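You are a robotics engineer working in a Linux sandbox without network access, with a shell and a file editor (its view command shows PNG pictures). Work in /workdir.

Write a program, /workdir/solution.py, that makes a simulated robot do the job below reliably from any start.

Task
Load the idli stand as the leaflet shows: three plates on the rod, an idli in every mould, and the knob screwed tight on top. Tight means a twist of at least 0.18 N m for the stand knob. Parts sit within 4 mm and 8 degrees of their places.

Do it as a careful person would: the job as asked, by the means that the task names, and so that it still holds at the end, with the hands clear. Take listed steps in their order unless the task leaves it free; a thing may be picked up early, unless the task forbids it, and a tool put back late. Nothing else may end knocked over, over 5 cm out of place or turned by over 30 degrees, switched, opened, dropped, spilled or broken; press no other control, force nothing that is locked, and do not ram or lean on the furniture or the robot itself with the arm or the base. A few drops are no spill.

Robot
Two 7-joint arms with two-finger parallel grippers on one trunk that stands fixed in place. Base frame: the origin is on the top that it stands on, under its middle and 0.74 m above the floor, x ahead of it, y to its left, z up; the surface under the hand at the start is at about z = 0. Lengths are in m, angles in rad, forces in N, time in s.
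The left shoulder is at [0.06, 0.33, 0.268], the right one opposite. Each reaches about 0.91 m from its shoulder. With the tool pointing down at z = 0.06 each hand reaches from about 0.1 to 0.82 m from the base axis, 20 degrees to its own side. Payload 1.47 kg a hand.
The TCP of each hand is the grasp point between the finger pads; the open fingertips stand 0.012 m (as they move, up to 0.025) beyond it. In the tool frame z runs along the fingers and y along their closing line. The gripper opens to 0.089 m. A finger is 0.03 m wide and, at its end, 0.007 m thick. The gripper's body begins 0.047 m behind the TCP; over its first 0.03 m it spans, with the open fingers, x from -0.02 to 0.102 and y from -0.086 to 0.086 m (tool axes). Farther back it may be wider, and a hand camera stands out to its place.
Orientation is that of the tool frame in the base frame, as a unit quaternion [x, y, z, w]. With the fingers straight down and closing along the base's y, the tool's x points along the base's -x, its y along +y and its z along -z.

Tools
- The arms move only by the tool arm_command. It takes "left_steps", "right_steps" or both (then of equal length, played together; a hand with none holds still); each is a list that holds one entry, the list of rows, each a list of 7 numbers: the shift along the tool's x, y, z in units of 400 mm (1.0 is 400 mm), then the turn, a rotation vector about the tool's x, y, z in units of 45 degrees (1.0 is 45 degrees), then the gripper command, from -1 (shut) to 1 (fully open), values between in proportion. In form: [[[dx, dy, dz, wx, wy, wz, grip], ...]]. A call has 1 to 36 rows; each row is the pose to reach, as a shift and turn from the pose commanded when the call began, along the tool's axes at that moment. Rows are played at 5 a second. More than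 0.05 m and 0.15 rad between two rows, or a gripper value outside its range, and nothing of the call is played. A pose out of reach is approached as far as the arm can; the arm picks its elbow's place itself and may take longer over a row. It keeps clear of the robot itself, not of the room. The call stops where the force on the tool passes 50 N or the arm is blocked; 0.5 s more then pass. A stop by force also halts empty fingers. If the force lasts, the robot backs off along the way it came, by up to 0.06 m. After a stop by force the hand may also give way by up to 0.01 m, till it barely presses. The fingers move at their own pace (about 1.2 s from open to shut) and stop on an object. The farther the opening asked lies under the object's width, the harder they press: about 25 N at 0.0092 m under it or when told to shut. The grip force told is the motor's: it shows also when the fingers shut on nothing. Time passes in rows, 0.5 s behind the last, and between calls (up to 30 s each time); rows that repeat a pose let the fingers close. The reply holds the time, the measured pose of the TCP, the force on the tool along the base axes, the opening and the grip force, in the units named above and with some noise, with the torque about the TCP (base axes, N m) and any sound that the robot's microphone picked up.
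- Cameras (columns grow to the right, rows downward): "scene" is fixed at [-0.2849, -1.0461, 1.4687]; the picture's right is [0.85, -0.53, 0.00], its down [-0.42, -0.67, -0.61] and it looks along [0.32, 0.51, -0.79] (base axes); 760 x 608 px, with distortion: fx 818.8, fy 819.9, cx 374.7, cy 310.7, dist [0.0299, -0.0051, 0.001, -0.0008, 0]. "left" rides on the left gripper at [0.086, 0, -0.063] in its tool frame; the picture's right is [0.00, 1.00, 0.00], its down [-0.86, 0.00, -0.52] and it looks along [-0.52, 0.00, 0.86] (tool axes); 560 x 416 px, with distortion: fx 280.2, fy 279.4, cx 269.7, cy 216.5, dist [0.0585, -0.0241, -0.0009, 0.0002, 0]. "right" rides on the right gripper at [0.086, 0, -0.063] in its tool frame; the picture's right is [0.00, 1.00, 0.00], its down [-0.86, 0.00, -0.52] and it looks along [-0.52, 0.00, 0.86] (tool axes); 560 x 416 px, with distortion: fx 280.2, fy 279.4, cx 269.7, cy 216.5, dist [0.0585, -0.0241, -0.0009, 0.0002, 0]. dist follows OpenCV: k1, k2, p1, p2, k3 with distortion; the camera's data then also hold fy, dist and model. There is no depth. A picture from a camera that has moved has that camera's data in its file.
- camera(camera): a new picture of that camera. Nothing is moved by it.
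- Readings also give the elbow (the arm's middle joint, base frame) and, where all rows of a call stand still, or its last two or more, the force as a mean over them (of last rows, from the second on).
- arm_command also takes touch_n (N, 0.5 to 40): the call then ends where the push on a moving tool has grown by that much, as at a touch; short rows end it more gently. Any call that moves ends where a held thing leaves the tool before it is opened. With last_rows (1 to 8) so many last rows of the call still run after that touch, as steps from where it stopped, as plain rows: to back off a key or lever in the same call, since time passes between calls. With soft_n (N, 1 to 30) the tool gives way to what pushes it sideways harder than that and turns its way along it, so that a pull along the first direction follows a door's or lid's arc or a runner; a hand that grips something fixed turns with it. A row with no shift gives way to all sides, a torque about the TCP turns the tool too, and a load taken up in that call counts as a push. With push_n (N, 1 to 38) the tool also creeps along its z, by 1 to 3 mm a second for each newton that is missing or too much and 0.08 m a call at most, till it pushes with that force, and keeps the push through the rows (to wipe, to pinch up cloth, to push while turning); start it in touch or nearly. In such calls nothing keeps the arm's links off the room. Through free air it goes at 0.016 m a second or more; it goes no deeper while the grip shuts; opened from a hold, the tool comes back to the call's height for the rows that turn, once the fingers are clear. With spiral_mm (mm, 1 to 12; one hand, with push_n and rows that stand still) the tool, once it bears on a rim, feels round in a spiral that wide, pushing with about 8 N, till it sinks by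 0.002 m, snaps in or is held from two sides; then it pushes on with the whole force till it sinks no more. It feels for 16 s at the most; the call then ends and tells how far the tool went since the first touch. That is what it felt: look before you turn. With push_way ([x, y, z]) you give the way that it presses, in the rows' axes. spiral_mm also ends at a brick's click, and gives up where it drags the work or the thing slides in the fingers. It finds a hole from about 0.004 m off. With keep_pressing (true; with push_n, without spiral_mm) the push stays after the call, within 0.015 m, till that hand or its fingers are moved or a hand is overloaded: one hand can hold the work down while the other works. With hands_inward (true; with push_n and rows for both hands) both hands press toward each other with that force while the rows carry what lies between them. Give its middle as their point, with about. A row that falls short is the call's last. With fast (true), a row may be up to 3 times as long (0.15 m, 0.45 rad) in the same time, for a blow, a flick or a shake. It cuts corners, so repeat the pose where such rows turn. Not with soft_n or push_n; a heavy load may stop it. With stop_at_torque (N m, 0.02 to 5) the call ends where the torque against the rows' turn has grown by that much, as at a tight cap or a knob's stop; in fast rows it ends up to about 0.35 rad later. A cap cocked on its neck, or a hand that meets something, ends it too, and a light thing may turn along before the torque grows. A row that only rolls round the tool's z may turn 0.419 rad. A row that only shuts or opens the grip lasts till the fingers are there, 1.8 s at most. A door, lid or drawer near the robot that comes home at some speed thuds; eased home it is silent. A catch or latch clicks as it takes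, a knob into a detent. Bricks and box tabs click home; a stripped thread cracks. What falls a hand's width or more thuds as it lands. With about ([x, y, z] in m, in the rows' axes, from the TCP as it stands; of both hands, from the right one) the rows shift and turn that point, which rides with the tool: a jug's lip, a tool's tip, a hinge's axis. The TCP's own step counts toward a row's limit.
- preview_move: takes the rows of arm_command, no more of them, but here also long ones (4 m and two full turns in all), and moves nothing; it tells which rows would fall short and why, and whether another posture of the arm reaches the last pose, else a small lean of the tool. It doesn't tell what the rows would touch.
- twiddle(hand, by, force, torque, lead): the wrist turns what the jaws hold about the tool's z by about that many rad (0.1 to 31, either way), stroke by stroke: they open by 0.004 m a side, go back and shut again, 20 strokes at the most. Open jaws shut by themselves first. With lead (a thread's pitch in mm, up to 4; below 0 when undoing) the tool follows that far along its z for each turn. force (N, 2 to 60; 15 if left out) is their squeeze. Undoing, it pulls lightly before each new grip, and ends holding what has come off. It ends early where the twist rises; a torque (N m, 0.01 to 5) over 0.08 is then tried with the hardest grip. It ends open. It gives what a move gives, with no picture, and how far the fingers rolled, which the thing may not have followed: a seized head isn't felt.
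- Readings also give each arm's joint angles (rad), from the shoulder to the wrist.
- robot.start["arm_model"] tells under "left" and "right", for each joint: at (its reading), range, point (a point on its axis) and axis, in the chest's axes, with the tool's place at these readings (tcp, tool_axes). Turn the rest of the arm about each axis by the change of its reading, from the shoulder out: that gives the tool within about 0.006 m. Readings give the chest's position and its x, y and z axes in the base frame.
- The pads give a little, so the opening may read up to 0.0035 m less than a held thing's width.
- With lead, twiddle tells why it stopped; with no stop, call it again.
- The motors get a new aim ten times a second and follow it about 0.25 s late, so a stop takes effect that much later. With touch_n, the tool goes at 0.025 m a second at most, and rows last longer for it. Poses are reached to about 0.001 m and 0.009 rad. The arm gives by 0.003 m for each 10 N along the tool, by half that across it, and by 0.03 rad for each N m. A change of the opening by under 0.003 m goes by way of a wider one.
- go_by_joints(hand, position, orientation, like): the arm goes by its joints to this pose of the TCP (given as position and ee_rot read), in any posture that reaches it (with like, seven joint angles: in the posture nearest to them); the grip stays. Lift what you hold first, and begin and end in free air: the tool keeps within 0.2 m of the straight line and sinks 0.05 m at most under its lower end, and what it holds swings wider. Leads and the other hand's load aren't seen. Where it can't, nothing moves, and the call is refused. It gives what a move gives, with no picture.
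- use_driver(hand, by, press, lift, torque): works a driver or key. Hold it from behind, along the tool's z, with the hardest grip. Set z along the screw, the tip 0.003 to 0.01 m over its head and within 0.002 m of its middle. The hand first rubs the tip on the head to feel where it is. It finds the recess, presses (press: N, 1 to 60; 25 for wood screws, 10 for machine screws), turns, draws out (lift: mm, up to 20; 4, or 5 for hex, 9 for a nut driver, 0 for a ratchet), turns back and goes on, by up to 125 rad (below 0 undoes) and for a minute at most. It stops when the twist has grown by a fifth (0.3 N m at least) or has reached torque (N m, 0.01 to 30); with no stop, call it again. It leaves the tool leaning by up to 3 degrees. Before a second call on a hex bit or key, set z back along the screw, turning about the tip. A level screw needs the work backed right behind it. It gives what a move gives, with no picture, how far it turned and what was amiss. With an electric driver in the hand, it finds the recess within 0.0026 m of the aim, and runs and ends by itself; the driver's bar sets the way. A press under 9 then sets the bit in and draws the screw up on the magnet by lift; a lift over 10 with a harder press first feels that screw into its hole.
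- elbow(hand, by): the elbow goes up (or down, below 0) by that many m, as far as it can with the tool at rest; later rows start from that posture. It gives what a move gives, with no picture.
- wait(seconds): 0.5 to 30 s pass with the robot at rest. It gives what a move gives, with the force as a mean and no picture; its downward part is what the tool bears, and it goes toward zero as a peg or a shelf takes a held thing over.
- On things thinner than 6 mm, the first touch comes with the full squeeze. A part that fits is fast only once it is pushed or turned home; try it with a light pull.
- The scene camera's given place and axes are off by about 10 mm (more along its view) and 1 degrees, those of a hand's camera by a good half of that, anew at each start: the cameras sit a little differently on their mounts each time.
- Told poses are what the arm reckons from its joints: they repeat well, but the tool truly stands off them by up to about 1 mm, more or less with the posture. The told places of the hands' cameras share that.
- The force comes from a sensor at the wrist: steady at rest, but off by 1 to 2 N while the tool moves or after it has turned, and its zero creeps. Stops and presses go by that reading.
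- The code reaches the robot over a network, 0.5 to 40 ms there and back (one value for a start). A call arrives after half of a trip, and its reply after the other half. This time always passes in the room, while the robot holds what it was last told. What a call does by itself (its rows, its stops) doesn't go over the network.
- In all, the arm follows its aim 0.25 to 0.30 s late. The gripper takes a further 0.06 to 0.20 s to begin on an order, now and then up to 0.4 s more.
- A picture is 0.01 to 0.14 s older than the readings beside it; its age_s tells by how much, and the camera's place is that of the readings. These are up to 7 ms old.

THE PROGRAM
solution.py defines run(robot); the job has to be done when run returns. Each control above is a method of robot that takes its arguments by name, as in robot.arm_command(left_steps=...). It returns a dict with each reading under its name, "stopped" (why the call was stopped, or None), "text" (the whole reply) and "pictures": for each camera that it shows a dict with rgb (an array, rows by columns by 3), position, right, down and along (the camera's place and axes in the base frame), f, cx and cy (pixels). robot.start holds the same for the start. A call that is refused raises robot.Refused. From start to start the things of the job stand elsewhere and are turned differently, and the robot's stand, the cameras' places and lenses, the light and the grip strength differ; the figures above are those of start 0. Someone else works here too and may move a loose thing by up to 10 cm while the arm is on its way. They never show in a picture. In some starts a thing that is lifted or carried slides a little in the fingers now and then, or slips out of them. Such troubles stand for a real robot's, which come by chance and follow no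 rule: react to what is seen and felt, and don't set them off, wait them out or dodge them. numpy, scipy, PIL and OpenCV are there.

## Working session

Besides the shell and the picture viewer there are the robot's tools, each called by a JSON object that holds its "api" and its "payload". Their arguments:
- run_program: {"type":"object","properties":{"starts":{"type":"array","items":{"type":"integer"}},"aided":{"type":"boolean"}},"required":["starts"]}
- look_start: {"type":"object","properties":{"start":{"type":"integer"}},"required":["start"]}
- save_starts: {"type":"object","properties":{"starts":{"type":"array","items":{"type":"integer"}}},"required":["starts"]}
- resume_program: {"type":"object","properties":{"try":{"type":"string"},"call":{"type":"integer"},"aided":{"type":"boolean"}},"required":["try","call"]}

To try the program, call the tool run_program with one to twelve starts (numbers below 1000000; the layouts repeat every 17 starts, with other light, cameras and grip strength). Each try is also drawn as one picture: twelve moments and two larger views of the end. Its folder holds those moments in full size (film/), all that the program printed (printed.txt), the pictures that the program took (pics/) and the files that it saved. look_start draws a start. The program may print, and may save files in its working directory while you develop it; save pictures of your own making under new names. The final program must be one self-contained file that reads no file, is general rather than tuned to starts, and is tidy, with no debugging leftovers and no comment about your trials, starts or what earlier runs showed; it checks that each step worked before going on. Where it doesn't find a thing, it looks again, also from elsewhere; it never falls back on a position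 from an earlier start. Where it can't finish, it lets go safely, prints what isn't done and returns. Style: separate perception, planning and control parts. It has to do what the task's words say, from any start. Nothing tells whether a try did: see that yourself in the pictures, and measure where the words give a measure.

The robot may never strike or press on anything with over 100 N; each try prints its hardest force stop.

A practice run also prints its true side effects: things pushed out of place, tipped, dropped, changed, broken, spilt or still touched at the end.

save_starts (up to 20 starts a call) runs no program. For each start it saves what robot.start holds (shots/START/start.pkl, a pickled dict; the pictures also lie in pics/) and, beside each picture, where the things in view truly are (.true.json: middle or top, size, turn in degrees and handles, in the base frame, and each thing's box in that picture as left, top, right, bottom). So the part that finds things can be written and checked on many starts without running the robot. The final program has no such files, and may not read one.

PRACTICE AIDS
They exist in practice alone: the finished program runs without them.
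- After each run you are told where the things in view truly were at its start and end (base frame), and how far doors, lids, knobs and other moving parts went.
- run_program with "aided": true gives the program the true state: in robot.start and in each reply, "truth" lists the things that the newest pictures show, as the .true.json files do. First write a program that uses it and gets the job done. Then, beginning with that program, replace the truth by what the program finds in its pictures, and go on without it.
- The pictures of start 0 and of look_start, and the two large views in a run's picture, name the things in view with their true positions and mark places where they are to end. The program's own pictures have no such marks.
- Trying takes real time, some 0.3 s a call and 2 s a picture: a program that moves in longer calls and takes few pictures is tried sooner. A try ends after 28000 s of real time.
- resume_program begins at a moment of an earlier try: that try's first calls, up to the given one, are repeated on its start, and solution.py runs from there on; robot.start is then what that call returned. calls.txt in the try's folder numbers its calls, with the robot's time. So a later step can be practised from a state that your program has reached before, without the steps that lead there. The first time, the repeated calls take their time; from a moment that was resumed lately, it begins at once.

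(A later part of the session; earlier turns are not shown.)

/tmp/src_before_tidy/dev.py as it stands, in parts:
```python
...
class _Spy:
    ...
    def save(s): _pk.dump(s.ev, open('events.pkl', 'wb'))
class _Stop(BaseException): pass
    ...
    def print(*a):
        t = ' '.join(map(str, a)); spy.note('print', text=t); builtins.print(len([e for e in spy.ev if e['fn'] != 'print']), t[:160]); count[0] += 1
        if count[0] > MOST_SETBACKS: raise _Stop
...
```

View /workdir/v/a.png

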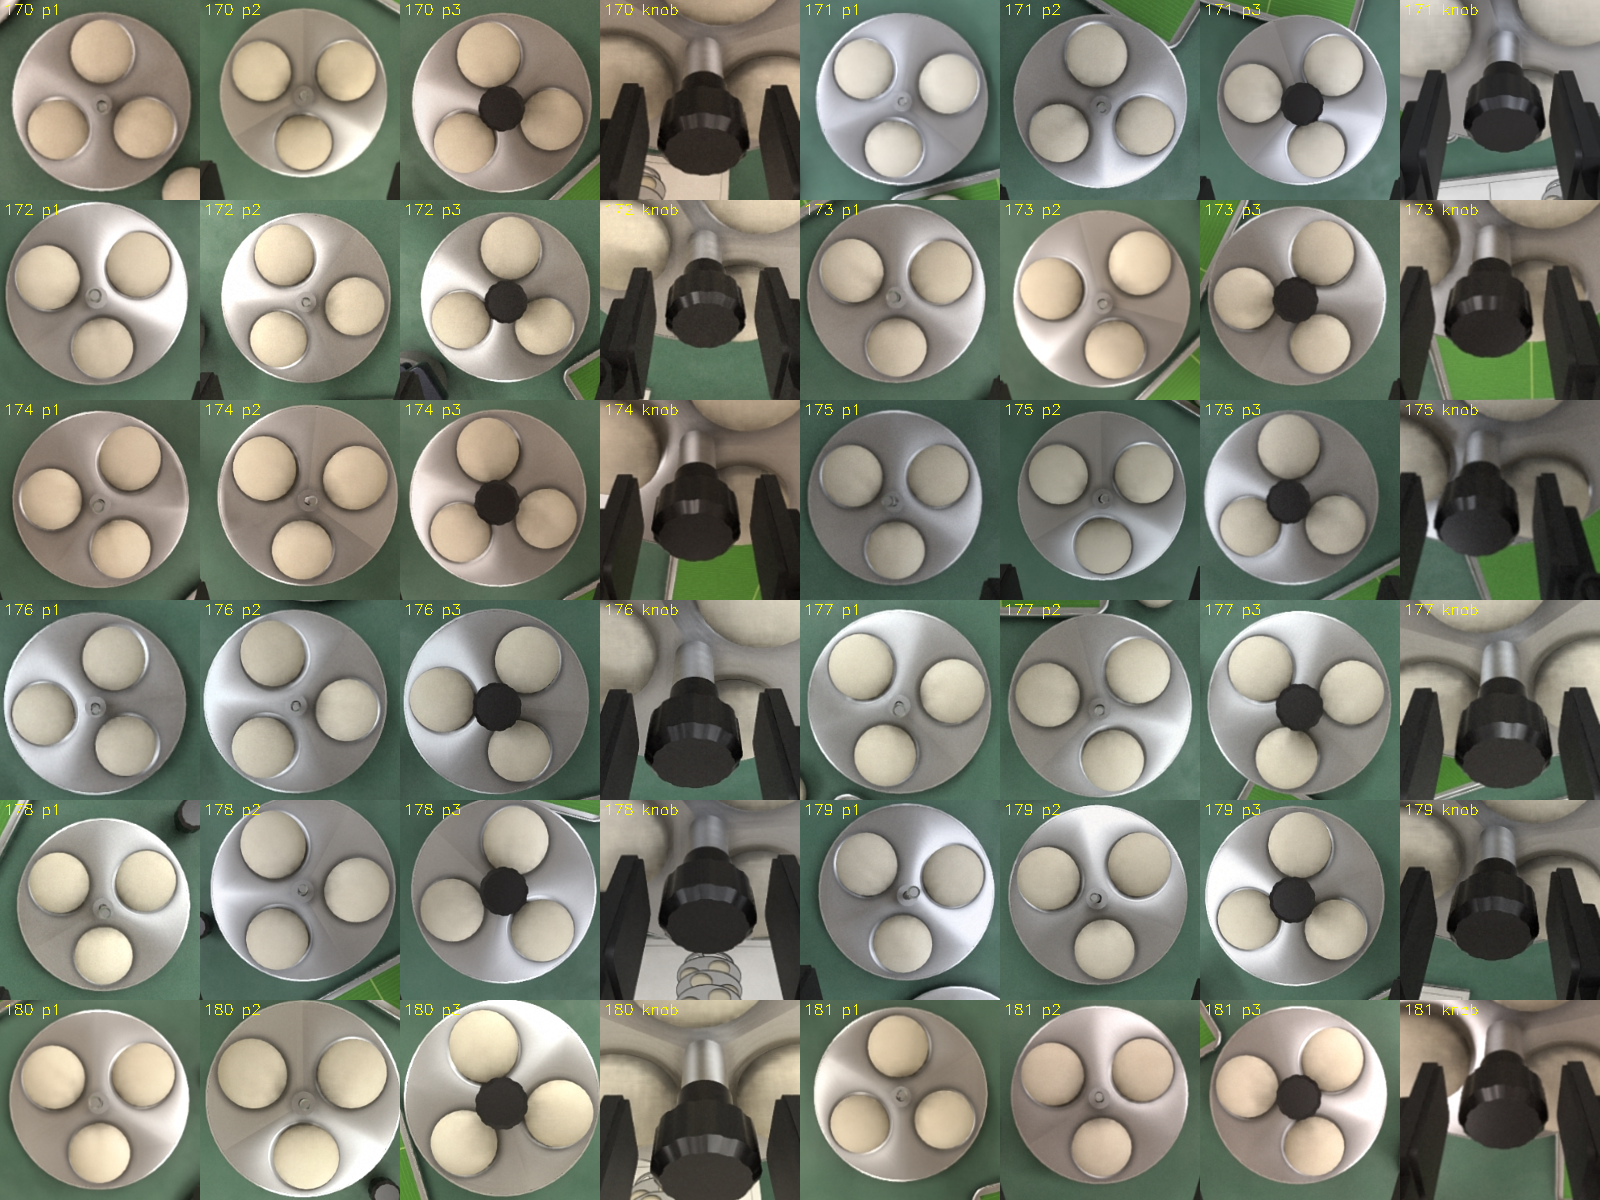

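{"api": "run_program", "payload": {"starts": [182,183,184,185,186,1187,2188,3189]}}

```text
start 182: the program ran to its end; ended at 746 s after 389 calls; force stops 0; side effects: none; picture: runs/031_start182/film.png
truly, at the start (base frame, m): idli stand foot middle [0.35, -0.136, 0.072], turned 78.0 degrees; idli plate middle [0.231, 0.078, 0.019], turned -21.0 degrees; frozen idli middle [0.486, -0.204, 0.013], turned -101.0 degrees; frozen idli middle [0.286, -0.307, 0.017], turned 92.0 degrees; frozen idli middle [0.258, -0.589, 0.013], turned -73.0 degrees; idli plate middle [0.555, 0.093, 0.019], turned -90.0 degrees; frozen idli middle [0.368, -0.312, 0.017], turned -90.0 degrees; frozen idli middle [0.136, -0.462, 0.013], turned 78.0 degrees; frozen idli middle [0.409, -0.573, 0.013], turned 103.0 degrees; idli plate middle [0.394, 0.323, 0.019], turned 165.0 degrees; frozen idli middle [0.168, -0.264, 0.013], turned -141.0 degrees; frozen idli middle [0.469, -0.367, 0.017], turned -41.0 degrees; frozen idli middle [0.392, -0.468, 0.017], turned 88.0 degrees; stand knob middle [0.481, -0.024, 0.015], turned 171.0 degrees; steel tray middle [0.368, -0.39, 0.005], turned -90.0 degrees; idli stand leaflet middle [0.663, -0.266, 0.133], turned -88.0 degrees
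truly, at the end (base frame, m): idli stand foot middle [0.349, -0.134, 0.072], turned 66.0 degrees; idli plate middle [0.35, -0.134, 0.039], turned -55.0 degrees; frozen idli middle [0.345, -0.087, 0.112], turned 64.0 degrees; frozen idli middle [0.312, -0.161, 0.036], turned 22.0 degrees; idli plate middle [0.349, -0.134, 0.077], turned -116.0 degrees; frozen idli middle [0.309, -0.161, 0.112], turned 155.0 degrees; frozen idli middle [0.353, -0.181, 0.074], turned 150.0 degrees; idli plate middle [0.349, -0.133, 0.115], turned -56.0 degrees; frozen idli middle [0.391, -0.154, 0.112], turned -136.0 degrees; frozen idli middle [0.392, -0.153, 0.036], turned -158.0 degrees; frozen idli middle [0.307, -0.114, 0.074], turned 135.0 degrees; stand knob middle [0.349, -0.134, 0.149], turned 119.0 degrees; star die middle [0.318, 0.84, 0.026], turned -90.0 degrees; parts holder middle [0.358, 0.84, 0.02], turned -90.0 degrees; three hole die middle [0.308, 0.965, 0.029], turned -90.0 degrees; coarse die middle [0.248, 0.965, 0.029], turned -90.0 degrees
The knob has taken 0.24 N m.
The stand is loaded and its knob is tight.

start 183: the program ran to its end; ended at 767 s after 408 calls; force stops 0; side effects: none; picture: runs/031_start183/film.png
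truly, at the start (base frame, m): idli stand foot middle [0.304, 0.052, 0.072], turned -90.0 degrees; idli plate middle [0.282, 0.316, 0.019], turned -4.0 degrees; frozen idli middle [0.336, -0.097, 0.017], turned -26.0 degrees; frozen idli middle [0.29, -0.268, 0.017], turned -90.0 degrees; idli plate middle [0.576, 0.27, 0.019], turned 175.0 degrees; frozen idli middle [0.367, -0.253, 0.017], turned -91.0 degrees; frozen idli middle [0.244, -0.396, 0.013], turned -121.0 degrees; frozen idli middle [0.367, -0.373, 0.013], turned 53.0 degrees; idli plate middle [0.362, 0.55, 0.019], turned 77.0 degrees; frozen idli middle [0.462, -0.255, 0.017], turned -179.0 degrees; frozen idli middle [0.442, 0.032, 0.013], turned 56.0 degrees; frozen idli middle [0.141, -0.038, 0.013], turned 131.0 degrees; stand knob middle [0.26, 0.172, 0.015], turned -13.0 degrees; steel tray middle [0.368, -0.19, 0.005], turned -90.0 degrees; idli stand leaflet middle [0.648, -0.12, 0.133], turned -97.0 degrees
truly, at the end (base frame, m): idli stand foot middle [0.304, 0.055, 0.072], turned -96.0 degrees; idli plate middle [0.304, 0.055, 0.039], turned -96.0 degrees; frozen idli middle [0.258, 0.06, 0.112], turned 108.0 degrees; frozen idli middle [0.285, 0.098, 0.074], turned -17.0 degrees; frozen idli middle [0.324, 0.013, 0.112], turned -35.0 degrees; idli plate middle [0.304, 0.055, 0.115], turned 144.0 degrees; frozen idli middle [0.277, 0.017, 0.074], turned -66.0 degrees; frozen idli middle [0.332, 0.094, 0.112], turned -52.0 degrees; frozen idli middle [0.258, 0.06, 0.036], turned 61.0 degrees; idli plate middle [0.305, 0.055, 0.077], turned -36.0 degrees; frozen idli middle [0.351, 0.05, 0.074], turned -110.0 degrees; frozen idli middle [0.324, 0.012, 0.036], turned -174.0 degrees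; frozen idli middle [0.333, 0.093, 0.036], turned 63.0 degrees; stand knob middle [0.304, 0.055, 0.149], turned -78.0 degrees
idli 3 of plate 1: the fingers did not shut on the idli
The knob has taken 0.28 N m.
The stand is loaded and its knob is tight.

start 184: the program ran to its end; ended at 714 s after 373 calls; force stops 0; side effects: none; picture: runs/031_start184/film.png
truly, at the start (base frame, m): idli stand foot middle [0.233, -0.053, 0.072], turned 95.0 degrees; frozen idli middle [0.082, -0.516, 0.013], turned -102.0 degrees; frozen idli middle [0.448, -0.514, 0.013], turned -167.0 degrees; idli plate middle [0.511, 0.121, 0.019], turned -48.0 degrees; frozen idli middle [0.379, -0.054, 0.013], turned -168.0 degrees; frozen idli middle [0.334, -0.328, 0.017], turned -85.0 degrees; frozen idli middle [0.34, -0.406, 0.017], turned -85.0 degrees; idli plate middle [0.392, 0.394, 0.019], turned 138.0 degrees; frozen idli middle [0.016, -0.197, 0.013], turned -15.0 degrees; frozen idli middle [0.408, -0.176, 0.015], turned 83.0 degrees; frozen idli middle [0.261, -0.509, 0.013], turned 92.0 degrees; stand knob middle [0.343, 0.089, 0.015], turned -147.0 degrees; steel tray middle [0.334, -0.328, 0.005], turned -85.0 degrees; idli stand leaflet middle [0.612, -0.268, 0.133], turned -90.0 degrees
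truly, at the end (base frame, m): idli stand foot middle [0.231, -0.052, 0.072], turned 90.0 degrees; idli plate middle [0.231, -0.052, 0.039], turned -150.0 degrees; frozen idli middle [0.207, -0.012, 0.112], turned 74.0 degrees; frozen idli middle [0.207, -0.093, 0.112], turned 30.0 degrees; frozen idli middle [0.208, -0.092, 0.036], turned -81.0 degrees; idli plate middle [0.231, -0.053, 0.077], turned 30.0 degrees; frozen idli middle [0.253, -0.093, 0.074], turned -60.0 degrees; idli plate middle [0.231, -0.053, 0.115], turned 90.0 degrees; frozen idli middle [0.278, -0.053, 0.112], turned -52.0 degrees; frozen idli middle [0.183, -0.052, 0.074], turned -169.0 degrees; stand knob middle [0.231, -0.052, 0.149], turned 171.0 degrees; star die middle [0.268, 0.89, 0.026], turned -90.0 degrees; parts holder middle [0.308, 0.89, 0.02], turned -90.0 degrees
The knob has taken 0.27 N m.
The stand is loaded and its knob is tight.

start 185: the program ran to its end; ended at 773 s after 402 calls; force stops 0; side effects: none; picture: runs/031_start185/film.png
truly, at the start (base frame, m): idli stand foot middle [0.169, 0.067, 0.072], turned 35.0 degrees; idli plate middle [0.307, 0.323, 0.019], turned -90.0 degrees; frozen idli middle [0.339, 0.17, 0.013], turned 11.0 degrees; frozen idli middle [0.107, -0.217, 0.013], turned 91.0 degrees; frozen idli middle [0.2, -0.28, 0.013], turned -123.0 degrees; idli plate middle [0.534, 0.272, 0.019], turned -168.0 degrees; frozen idli middle [0.348, -0.275, 0.017], turned 83.0 degrees; frozen idli middle [0.261, -0.375, 0.013], turned -73.0 degrees; frozen idli middle [0.289, -0.167, 0.017], turned -29.0 degrees; idli plate middle [0.332, 0.57, 0.019], turned 22.0 degrees; frozen idli middle [0.409, 0.028, 0.013],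 turned -111.0 degrees; frozen idli middle [0.404, -0.379, 0.013], turned 169.0 degrees; frozen idli middle [0.469, -0.111, 0.017], turned 63.0 degrees; stand knob middle [0.506, 0.119, 0.015], turned 49.0 degrees; steel tray middle [0.368, -0.19, 0.005], turned -90.0 degrees; idli stand leaflet middle [0.654, -0.06, 0.133], turned -89.0 degrees
truly, at the end (base frame, m): idli stand foot middle [0.167, 0.066, 0.072], turned 32.0 degrees; idli plate middle [0.167, 0.066, 0.077], turned -149.0 degrees; frozen idli middle [0.12, 0.064, 0.112], turned 42.0 degrees; frozen idli middle [0.189, 0.108, 0.112], turned -80.0 degrees; idli plate middle [0.167, 0.066, 0.115], turned 152.0 degrees; frozen idli middle [0.192, 0.026, 0.112], turned 28.0 degrees; frozen idli middle [0.214, 0.067, 0.074], turned -16.0 degrees; idli plate middle [0.167, 0.066, 0.039], turned -89.0 degrees; frozen idli middle [0.121, 0.065, 0.036], turned 155.0 degrees; frozen idli middle [0.191, 0.025, 0.036], turned -60.0 degrees; frozen idli middle [0.145, 0.026, 0.074], turned 46.0 degrees; stand knob middle [0.167, 0.066, 0.149], turned -27.0 degrees
putting the knob on: the fingers did not shut on the knob
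The knob has taken 0.26 N m.
The stand is loaded and its knob is tight.

start 186: the program ran to its end; ended at 806 s after 430 calls; force stops 0; side effects: none; picture: runs/031_start186/film.png
truly, at the start (base frame, m): idli stand foot middle [0.289, -0.002, 0.072], turned -86.0 degrees; idli plate middle [0.195, 0.191, 0.019], turned -93.0 degrees; frozen idli middle [0.189, -0.405, 0.013], turned 94.0 degrees; frozen idli middle [0.29, -0.29, 0.017], turned -90.0 degrees; frozen idli middle [0.467, -0.127, 0.013], turned -101.0 degrees; idli plate middle [0.499, 0.189, 0.019], turned -42.0 degrees; frozen idli middle [0.161, -0.096, 0.013], turned -116.0 degrees; frozen idli middle [0.371, -0.474, 0.013], turned -75.0 degrees; frozen idli middle [0.143, -0.245, 0.013], turned 41.0 degrees; idli plate middle [0.387, 0.464, 0.019], turned 146.0 degrees; frozen idli middle [0.515, -0.039, 0.013], turned -179.0 degrees; frozen idli middle [0.297, -0.124, 0.013], turned 72.0 degrees; frozen idli middle [0.514, -0.309, 0.015], turned 27.0 degrees; stand knob middle [0.41, 0.026, 0.015], turned -53.0 degrees; steel tray middle [0.368, -0.29, 0.005], turned -90.0 degrees; idli stand leaflet middle [0.662, -0.15, 0.133], turned -90.0 degrees
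truly, at the end (base frame, m): idli stand foot middle [0.29, 0.0, 0.072], turned -89.0 degrees; idli plate middle [0.29, 0.0, 0.115], turned -88.0 degrees; frozen idli middle [0.315, -0.04, 0.112], turned 152.0 degrees; idli plate middle [0.29, 0.001, 0.039], turned -89.0 degrees; frozen idli middle [0.313, 0.043, 0.112], turned 51.0 degrees; idli plate middle [0.29, 0.0, 0.077], turned 92.0 degrees; frozen idli middle [0.242, -0.003, 0.112], turned 83.0 degrees; stand knob middle [0.29, 0.0, 0.149], turned -83.0 degrees
idli 1 of plate 3: the mould is not under the idli
The knob has taken 0.30 N m.
The stand is loaded and its knob is tight.

start 1187: the program ran to its end; ended at 731 s after 375 calls; force stops 0; side effects: none; picture: runs/031_start1187/film.png
truly, at the start (base frame, m): idli stand foot middle [0.233, -0.053, 0.072], turned 95.0 degrees; idli plate middle [0.202, 0.131, 0.019], turned -83.0 degrees; frozen idli middle [0.131, -0.182, 0.013], turned 137.0 degrees; frozen idli middle [0.082, -0.516, 0.013], turned -102.0 degrees; frozen idli middle [0.448, -0.514, 0.013], turned -167.0 degrees; idli plate middle [0.511, 0.121, 0.019], turned -48.0 degrees; frozen idli middle [0.379, -0.054, 0.013], turned -168.0 degrees; frozen idli middle [0.334, -0.328, 0.017], turned -85.0 degrees; frozen idli middle [0.34, -0.406, 0.017], turned -85.0 degrees; idli plate middle [0.392, 0.394, 0.019], turned 138.0 degrees; frozen idli middle [0.016, -0.197, 0.013], turned -15.0 degrees; frozen idli middle [0.408, -0.176, 0.015], turned 83.0 degrees; frozen idli middle [0.261, -0.509, 0.013], turned 92.0 degrees; stand knob middle [0.343, 0.089, 0.015], turned -147.0 degrees; idli stand leaflet middle [0.612, -0.268, 0.133], turned -90.0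 degrees; steel tray middle [0.334, -0.328, 0.005], turned -85.0 degrees
truly, at the end (base frame, m): idli stand foot middle [0.237, -0.053, 0.072], turned 92.0 degrees; idli plate middle [0.237, -0.053, 0.077], turned -89.0 degrees; frozen idli middle [0.212, -0.013, 0.112], turned 75.0 degrees; frozen idli middle [0.214, -0.094, 0.112], turned 31.0 degrees; idli plate middle [0.237, -0.053, 0.039], turned -28.0 degrees; idli plate middle [0.237, -0.053, 0.115], turned 91.0 degrees; frozen idli middle [0.285, -0.052, 0.112], turned -50.0 degrees; frozen idli middle [0.19, -0.054, 0.074], turned -167.0 degrees; stand knob middle [0.237, -0.053, 0.149], turned 170.0 degrees
The knob has taken 0.30 N m.
The stand is loaded and its knob is tight.

start 2188: the program ran to its end; ended at 729 s after 386 calls; force stops 0; side effects: none; picture: runs/031_start2188/film.png
truly, at the start (base frame, m): idli stand foot middle [0.35, -0.135, 0.072], turned 78.0 degrees; idli plate middle [0.231, 0.078, 0.019], turned -21.0 degrees; frozen idli middle [0.486, -0.204, 0.013], turned -101.0 degrees; frozen idli middle [0.286, -0.307, 0.017], turned 92.0 degrees; frozen idli middle [0.258, -0.588, 0.013], turned -73.0 degrees; idli plate middle [0.555, 0.094, 0.019], turned -90.0 degrees; frozen idli middle [0.368, -0.312, 0.017], turned -90.0 degrees; frozen idli middle [0.136, -0.462, 0.013], turned 78.0 degrees; frozen idli middle [0.409, -0.573, 0.013], turned 103.0 degrees; idli plate middle [0.394, 0.323, 0.019], turned 165.0 degrees; frozen idli middle [0.168, -0.264, 0.013], turned -141.0 degrees; frozen idli middle [0.47, -0.367, 0.017], turned -41.0 degrees; frozen idli middle [0.392, -0.468, 0.017], turned 88.0 degrees; stand knob middle [0.481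, -0.024, 0.015], turned 171.0 degrees; idli stand leaflet middle [0.663, -0.266, 0.133], turned -88.0 degrees; steel tray middle [0.368, -0.39, 0.005], turned -90.0 degrees
truly, at the end (base frame, m): idli stand foot middle [0.351, -0.134, 0.072], turned 74.0 degrees; idli plate middle [0.351, -0.134, 0.039], turned -46.0 degrees; frozen idli middle [0.339, -0.089, 0.036], turned 149.0 degrees; frozen idli middle [0.396, -0.149, 0.112], turned 132.0 degrees; frozen idli middle [0.318, -0.166, 0.036], turned 30.0 degrees; idli plate middle [0.351, -0.134, 0.077], turned -106.0 degrees; frozen idli middle [0.317, -0.166, 0.112], turned 163.0 degrees; frozen idli middle [0.362, -0.18, 0.074], turned 160.0 degrees; idli plate middle [0.351, -0.134, 0.115], turned -47.0 degrees; frozen idli middle [0.341, -0.087, 0.112], turned -129.0 degrees; frozen idli middle [0.396, -0.146, 0.036], turned -150.0 degrees; frozen idli middle [0.307, -0.121, 0.074], turned 144.0 degrees; stand knob middle [0.351, -0.134, 0.149], turned 130.0 degrees
The knob has taken 0.29 N m.
The stand is loaded and its knob is tight.

start 3189: the program ran to its end; ended at 828 s after 424 calls; force stops 0; side effects: none; picture: runs/031_start3189/film.png
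truly, at the start (base frame, m): idli stand foot middle [0.338, -0.04, 0.072], turned -88.0 degrees; idli plate middle [0.269, 0.175, 0.019], turned -108.0 degrees; frozen idli middle [0.29, -0.212, 0.017], turned -90.0 degrees; frozen idli middle [0.178, -0.295, 0.013], turned 155.0 degrees; frozen idli middle [0.184, -0.097, 0.013], turned 124.0 degrees; idli plate middle [0.521, 0.174, 0.019], turned -59.0 degrees; frozen idli middle [0.368, -0.212, 0.017], turned -90.0 degrees; frozen idli middle [0.374, -0.351, 0.017], turned -106.0 degrees; frozen idli middle [0.189, -0.437, 0.013], turned 122.0 degrees; idli plate middle [0.331, 0.433, 0.019], turned -55.0 degrees; frozen idli middle [0.514, -0.264, 0.015], turned 126.0 degrees; frozen idli middle [0.475, -0.082, 0.013], turned -59.0 degrees; frozen idli middle [0.382, -0.468, 0.013], turned 149.0 degrees; stand knob middle [0.213, 0.005, 0.015], turned 159.0 degrees; steel tray middle [0.368, -0.29, 0.005], turned -90.0 degrees; idli stand leaflet middle [0.67, -0.187, 0.133], turned -88.0 degrees
truly, at the end (base frame, m): idli stand foot middle [0.338, -0.037, 0.072], turned -91.0 degrees; idli plate middle [0.338, -0.037, 0.077], turned -152.0 degrees; frozen idli middle [0.36, -0.077, 0.112], turned -77.0 degrees; frozen idli middle [0.29, -0.037, 0.112], turned 151.0 degrees; frozen idli middle [0.292, -0.037, 0.036], turned -163.0 degrees; idli plate middle [0.338, -0.037, 0.039], turned -91.0 degrees; frozen idli middle [0.314, -0.077, 0.074], turned -135.0 degrees; frozen idli middle [0.361, -0.077, 0.036], turned 55.0 degrees; idli plate middle [0.338, -0.037, 0.115], turned -91.0 degrees; frozen idli middle [0.361, 0.003, 0.112], turned 170.0 degrees; frozen idli middle [0.385, -0.038, 0.074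], turned -139.0 degrees; stand knob middle [0.338, -0.037, 0.149], turned 87.0 degrees
idli 1 of plate 1: the fingers did not shut on the idli
plate 2: the plate has slipped out of the right hand
The knob has taken 0.32 N m.
The stand is loaded and its knob is tight.
```

```bash
cd /workdir && python3 fin.py 031_start182:.349:-.134 031_start183:.304:.055 031_start184:.231:-.052 031_start185:.167:.066 031_start186:.29:0 031_start1187:.237:-.053 031_start2188:.351:-.134 031_start3189:.338:-.037
```

```text
(no output)
```

View /workdir/v/a.png

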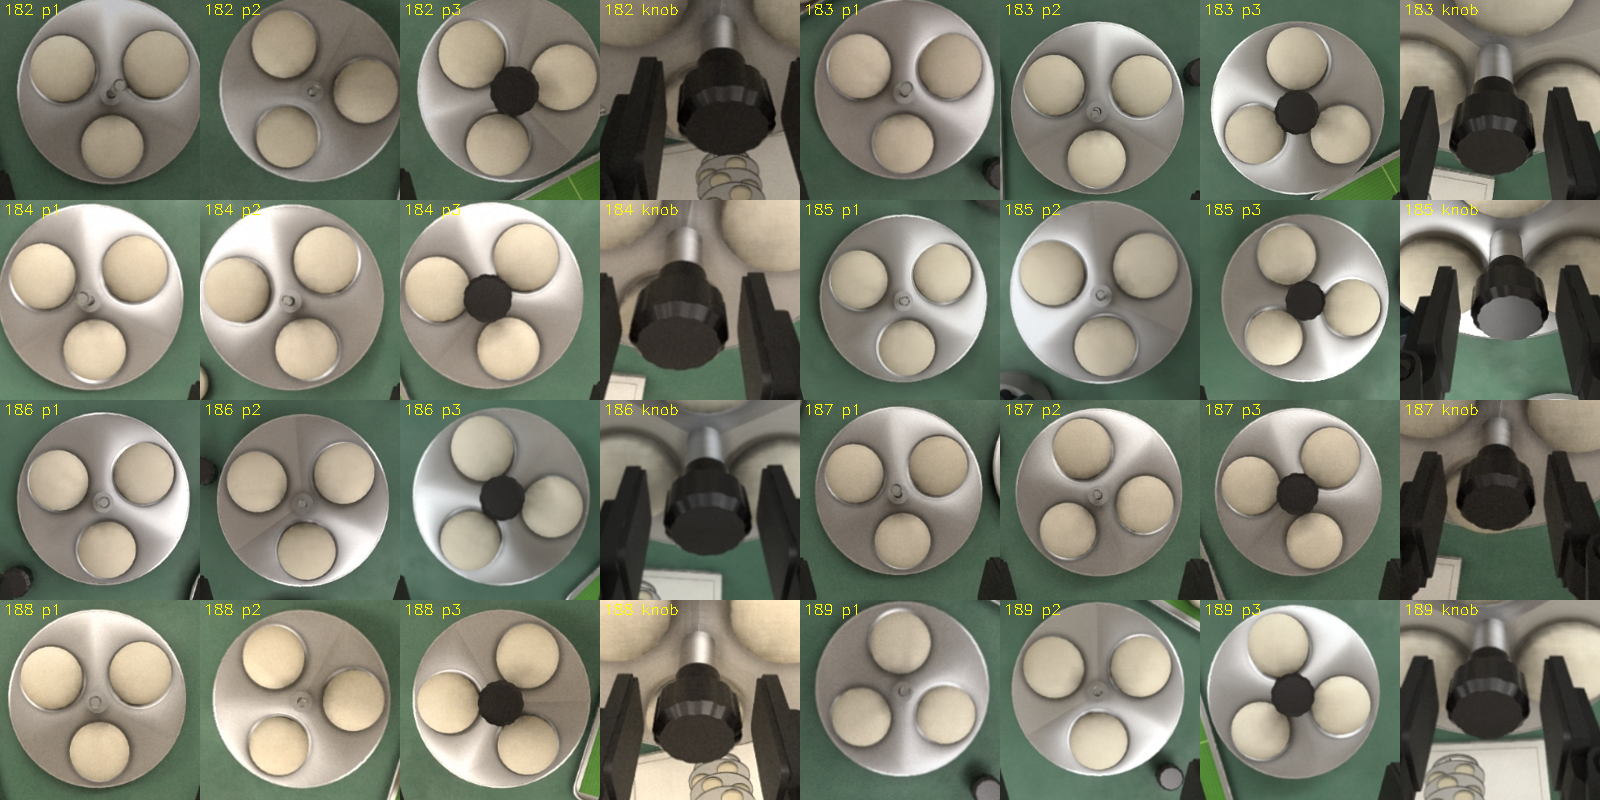

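View /workdir/runs/031_start186/film.png

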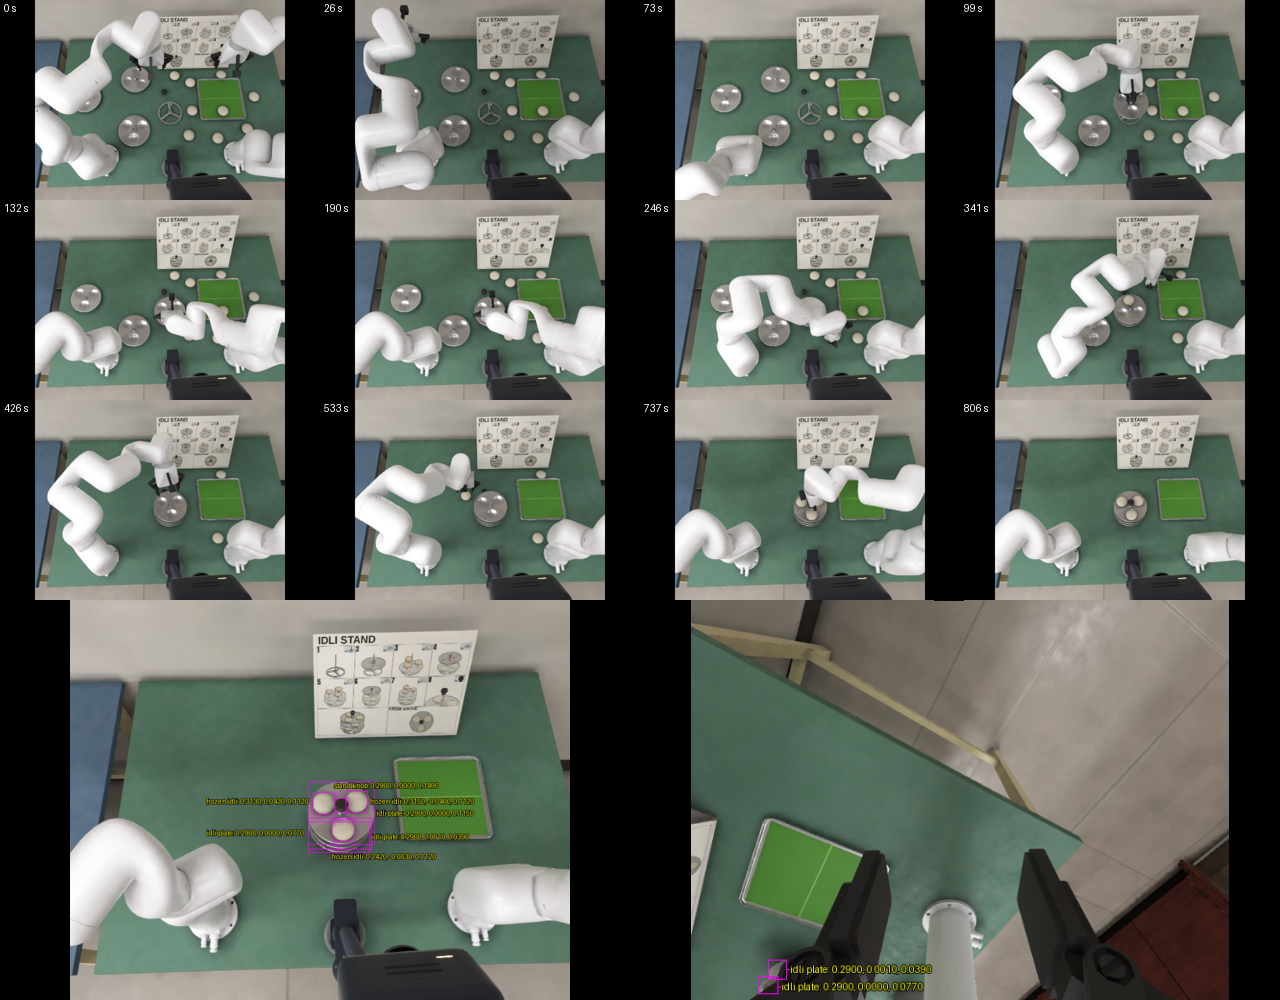

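```bash
cd /workdir && for r in 030_start173 030_start176 031_start186 030_start177; do echo == $r; cat runs/$r/printed.txt; ls runs/$r; done; head -5 runs/030_start173/calls.txt; grep -n -i -E "stop|block|short|refus|thud|sound" runs/03[01]_start*/calls.txt | cut -c1-220 | grep -v -i "touch" | head -40; cat plain.py
```

```text
== 030_start173
idli 3 of plate 1: the right arm fell short of its pose
The knob has taken 0.29 N m.
The stand is loaded and its knob is tight.
calls.txt
film
film.png
pics
printed.txt
solution.py
== 030_start176
plate 2: the right arm fell short of its pose
plate 2: the fingers did not shut on the plate
The knob has taken 0.28 N m.
The stand is loaded and its knob is tight.
calls.txt
film
film.png
pics
printed.txt
solution.py
== 031_start186
idli 1 of plate 3: the mould is not under the idli
The knob has taken 0.30 N m.
The stand is loaded and its knob is tight.
calls.txt
film
film.png
pics
printed.txt
solution.py
== 030_start177
plate 1: the plate has slipped out of the left hand
idli 3 of plate 1: the right arm finds no way to the stand with its load
The knob has taken 0.27 N m.
The stand is loaded and its knob is tight.
calls.txt
film
film.png
pics
printed.txt
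solution.py
1 1.0 s arm_command
2 4.5 s go_by_joints
3 5.7 s arm_command
4 9.4 s go_by_joints
5 12.6 s arm_command
"""plain.py RUN a b : sheet of the pictures of calls a..b of a run without the dev harness"""
from an import *
d=glob.glob('runs/*'+sys.argv[1])[-1]
cams=[int(l.split()[0]) for l in open(d+'/calls.txt') if l.strip().endswith('camera')]
fs=sorted((f for f in glob.glob(d+'/pics/*.png') if not os.path.basename(f).startswith('000')),key=lambda f:int(os.path.basename(f).split('_')[0]))
ims=[]
for n,f in zip(cams,fs):
    if int(sys.argv[2])<=n<=int(sys.argv[3]):
        im=np.array(Image.open(f).convert('RGB')); cv2.putText(im,f'{n} {os.path.basename(f)}',(5,20),0,.6,(255,255,0),2); ims.append(im)
sheet(ims,min(3,len(ims)))
```

```bash
cd /workdir && cat src/30_control.py
```

```text
# =============================================================================================
# Control
# =============================================================================================

SHIFT_UNIT, TURN_UNIT, MOST_ROWS = 0.4, np.pi / 4, 36
ARM_GIVE = 0.00045  # along the tool, with the pads, for each newton


@dataclass
class Load:
    kind: Kind
    hold: np.ndarray  # its pose in the tool's axes
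    source: np.ndarray  # where it was picked up

    def tool_for(self, pose):
        """Where the tool has to be for the load to be at this pose."""
        return pose @ np.linalg.inv(self.hold)

    def nearest(self, tool, pose):
        """Of the three turns of `pose` that look alike, the one nearest to the load's."""
        return turned(pose, UP * THIRD * np.round((yaw(tool @ self.hold) - yaw(pose)) / THIRD))


class Arm:
    """Moves one hand and keeps its newest readings."""

    def __init__(self, robot, side):
        self.robot, self.side, self.reply = robot, side, robot.start
        self.kinematics = Kinematics(robot.start['arm_model'][side], robot.start['chest position'])
        self.camera = Camera()
        self.aim, self.asked_opening = self.pose, self.opening  # what the hand was last told
        self.load = None
        self.parked = False

    def read(self, name):
        return np.array(self.reply[f'{self.side}_{name}'], float)

    @property
    def pose(self):
        return frame(self.read('position'), Rotation.from_quat(self.read('ee_rot')).as_rotvec())

    @property
    def opening(self):
        return float(self.read('opening'))

    @property
    def angles(self):
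        return self.read('joint angles')

    @property
    def flipped(self):
        """Whether the arm has gone over into a posture that the planning doesn't reckon with."""
        return np.abs(self.angles - self.kinematics.solve(self.pose[None])[0][0]).max() > 1.8

    def picture(self):
        picture = self.robot.camera(camera=self.side)['pictures'][self.side]
        return View(picture, self.pose, self.opening, self.camera)

    @property
    def twist(self):
        """The torque on the hand about the upright."""
        return self.read('moment')[2]

    def _call(self, control, **arguments):
        """Works one of the robot's controls; gives why that was stopped, or None."""
        try:
            self.reply = control(**arguments)
        except self.robot.Refused as refusal:
            raise Setback(f'a move was refused ({refusal})') from refusal
        if self.load and self.opening < GRIPS[self.load.kind].width - 0.0055:
            name, self.load = self.load.kind.name, None
            raise Setback(f'the {name} has slipped out of the {self.side} hand')
        return self.reply['stopped']

    def _play(self, moves, **guards):
        """Plays rows of shift and turn in the tool's axes; tells whether a guard ended them."""
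        grip = float(np.clip(2 * self.asked_opening / FULL_OPENING - 1, -1, 1))
        rows = [[*map(float, move / np.repeat([SHIFT_UNIT, TURN_UNIT], 3)), grip] for move in moves]
        stopped = self._call(self.robot.arm_command, **{f'{self.side}_steps': [rows]}, **guards)
        self.aim = self.pose if stopped else self.aim @ frame(*np.split(moves[-1], 2))
        if stopped and not (guards and 'asked' in stopped):
            raise Setback(stopped)
        return bool(stopped)

    def follow(self, poses, rest=0, **guards):
        """Goes through closely spaced poses, then rests for some rows; True if a guard ended it."""
        self.aim, moves = self.pose, []
        for pose in [*poses] + [poses[-1]] * rest:
            if len(moves) == MOST_ROWS or np.linalg.norm(turn_of(relative(self.aim, pose))) > 2.8:
                if self._play(moves, **guards):
                    return True
                self._check_arrival(0.02)
                moves = []
            change = relative(self.aim, pose)
            moves.append(np.r_[place(change), turn_of(change)])
        if self._play(moves, **guards):
            return True
        self._check_arrival(0.006 + 0.01 * np.linalg.norm(moves[-1][:3]))
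        return False

    def _check_arrival(self, tolerance):
        if mismatch(self.pose, self.aim) > tolerance / 2:
            self._call(self.robot.wait, seconds=0.5)
        if mismatch(self.pose, self.aim) > tolerance:
            raise FellShort(f'the {self.side} arm fell short of its pose')

    def glide(self, *poses, step=0.04, turn=0.14, rest=0):
        self.follow(in_steps([self.pose, *poses], step, turn), rest)

    def retrace(self, way):
        """Goes back to the beginning of a way on which the arm has been held up."""
        reached = np.argmin([mismatch(self.pose, pose) for pose in way])
        self.glide(*way[max(reached - 1, 0)::-1], step=0.02)

    def settle(self, goal, tolerance=0.0004):
        """Goes to a nearby pose and takes out what is left of the miss."""
        for _ in range(3):
            self.glide(goal, step=0.015, turn=0.06)
            if gap(self.pose, goal) < tolerance:
                break

    def rise_to(self, height, step=0.03):
        if height > place(self.pose)[2]:
            self.glide(shifted(self.pose, UP * (height - place(self.pose)[2])), step=step)

    def lower(self, depth, touch, gentle=0.0, creep=0.002):
        """Goes straight down, the last stretch slowly; tells whether a touch ended it."""
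        start = self.pose
        middle, end = shifted(start, -UP * max(depth - gentle, 0)), shifted(start, -UP * depth)
        return self.follow(in_steps([start, middle], 0.005) + in_steps([middle, end], creep),
                           touch_n=touch)

    def nudge(self, depth):
        """Shifts the aim along the fingers; against something firm this sets the push."""
        self._play(np.outer([0.25, 0.5, 0.75, 1], [0, 0, depth, 0, 0, 0]))

    def ease(self):
        """Takes the push off."""
        self.nudge(place(relative(self.aim, self.pose))[2])

    def roll(self, angle, pace, shift, **guards):
        """Turns about the fingers' axis while shifting a little along the tool's axes."""
        count = int(max(abs(angle) / pace, np.linalg.norm(shift) / 0.0005) + 0.99) or 1
        shares = np.arange(1, count + 1) / count
        return self._play(np.outer(shares, [*shift, 0, 0, angle]), **guards)

    def screw(self, angle, pace, **guards):
        return self.roll(angle, pace, UP * THREAD_PITCH * angle / (2 * np.pi), **guards)

    def wind_back(self, start):
        """Rolls back to where a stroke began, as much lower as it has brought the knob."""
        angle = self.kinematics.polar(self.aim)[2] - self.kinematics.polar(start)[2]
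        start = shifted(start, UP * THREAD_PITCH * angle / (2 * np.pi))
        self.roll(angle, 0.4, place(relative(self.aim, start)))
        return start

    def set_fingers(self, opening):
        self.asked_opening = opening
        self._play(np.zeros((1, 6)))

    def release(self):
        opening, self.load = GRIPS[self.load.kind].release, None
        self.set_fingers(opening)

    def raise_elbow(self, tolerance):
        """Brings an elbow that has swung aside back up, with the tool at rest."""
        highest = self.kinematics.solve(self.pose[None])[1][0, 3]
        elbow = self.kinematics.forward(self.angles[None])[1][0, 3]
        if np.linalg.norm(elbow - highest) > tolerance:
            self._call(self.robot.elbow, hand=self.side, by=0.3)

    def unfold(self, goal):
        """Goes to a high pose by the joints, into the posture that the planning reckons with."""
        self.rise_to(LEAFLET_HEIGHT + 0.09)
        like = self.kinematics.solve(goal[None])[0][0]
        self._call(self.robot.go_by_joints, hand=self.side, position=place(goal).tolist(),
                   orientation=Rotation.from_matrix(goal[:3, :3]).as_quat().tolist(),
                   like=like.tolist())
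        self.aim = goal
        self._check_arrival(0.01)
```

```bash
cd /workdir && for r in 030_start173 030_start176; do echo == $r; grep -n -B6 -A8 " wait" runs/$r/calls.txt | awk '{printf "%s %s %s | ", $1,$2,$4} END {print ""}' | cut -c1-2500; done; echo; awk '$2>440 && $2<560 {printf "%s %s %s | ", $1,$2,$4}' runs/031_start186/calls.txt
```

```text
== 030_start173
113-113 223.8 arm_command | 114-114 225.4 arm_command | 115-115 227.0 arm_command | 116-116 227.0 camera | 117-117 233.6 arm_command | 118-118 235.2 arm_command | 119:119 236.2 wait | 120-120 244.8 arm_command | 121-121 247.8 arm_command | 122:122 248.8 wait | 123-123 250.3 arm_command | 124-124 254.1 arm_command | 125-125 255.5 elbow | 126-126 255.5 camera | 127-127 258.7 arm_command | 128-128 258.7 camera | 129-129 263.7 arm_command | 130-130 263.8 camera | --   | 279-279 535.4 elbow | 280-280 535.4 camera | 281-281 539.2 arm_command | 282-282 540.0 elbow | 283-283 540.0 camera | 284-284 543.2 arm_command | 285:285 544.2 wait | 286-286 547.5 arm_command | 287-287 548.3 elbow | 288-288 552.1 arm_command | 289-289 554.0 arm_command | 290-290 556.0 arm_command | 291-291 558.1 arm_command | 292-292 559.6 elbow | 293-293 559.6 camera | 
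== 030_start176
137-137 272.0 elbow | 138-138 272.0 camera | 139-139 274.3 arm_command | 140-140 278.1 go_by_joints | 141-141 282.9 arm_command | 142-142 283.7 arm_command | 143:143 284.7 wait | 144-144 292.3 arm_command | 145-145 294.0 arm_command | 146-146 295.6 elbow | 147-147 295.6 camera | 148-148 298.5 arm_command | 149-149 298.5 camera | 150-150 303.5 arm_command | 151-151 304.5 elbow | 

236 440.6 arm_command | 237 444.3 arm_command | 238 445.7 arm_command | 239 447.7 arm_command | 240 451.7 arm_command | 241 451.7 camera | 242 454.5 arm_command | 243 454.5 camera | 244 455.3 arm_command | 245 456.1 arm_command | 246 456.9 arm_command | 247 459.8 arm_command | 248 461.0 arm_command | 249 462.1 arm_command | 250 464.2 arm_command | 251 464.2 camera | 252 466.3 arm_command | 253 469.5 arm_command | 254 473.4 arm_command | 255 474.1 arm_command | 256 476.0 arm_command | 257 477.4 arm_command | 258 478.4 arm_command | 259 478.4 camera | 260 481.2 arm_command | 261 481.2 camera | 262 482.0 arm_command | 263 486.1 arm_command | 264 487.9 arm_command | 265 489.9 arm_command | 266 489.9 camera | 267 494.6 arm_command | 268 495.7 arm_command | 269 497.0 arm_command | 270 501.0 arm_command | 271 501.0 camera | 272 504.2 arm_command | 273 504.2 camera | 274 509.0 arm_command | 275 509.0 camera | 276 511.3 arm_command | 277 514.5 arm_command | 278 514.5 camera | 279 517.5 arm_command | 280 517.5 camera | 281 522.2 arm_command | 282 523.2 elbow | 283 523.2 camera | 284 529.2 arm_command | 285 529.3 camera | 286 533.0 arm_command | 287 533.0 camera | 288 534.6 arm_command | 289 538.4 arm_command | 290 539.8 arm_command | 291 541.7 arm_command | 292 544.4 arm_command | 293 544.4 camera | 294 547.3 arm_command | 295 547.3 camera | 296 548.1 arm_command | 297 551.3 arm_command |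 298 552.8 arm_command | 299 554.0 arm_command | 300 555.6 arm_command | 301 555.6 camera | 
```

```bash
cd /workdir && python3 plain.py 030_start173 108 128 && cp v/a.png v/s173.png && python3 plain.py 030_start176 134 149 && cp v/a.png v/s176.png && python3 plain.py 031_start186 258 296 && cp v/a.png v/s186.png && python3 - <<'E'
from PIL import Image
ims=[Image.open(f'/workdir/v/s{n}.png') for n in (173,176,186)]
print([i.size for i in ims])
w=1200
ims=[i.resize((w,int(i.size[1]*w/i.size[0]))) for i in ims]
o=Image.new('RGB',(w,sum(i.size[1] for i in ims[:2])))
y=0
for i in ims[:2]: o.paste(i,(0,y)); y+=i.size[1]
o.save('/workdir/v/short.png')
E
```

```text
[(1680, 832), (1680, 416), (1680, 2080)]
```

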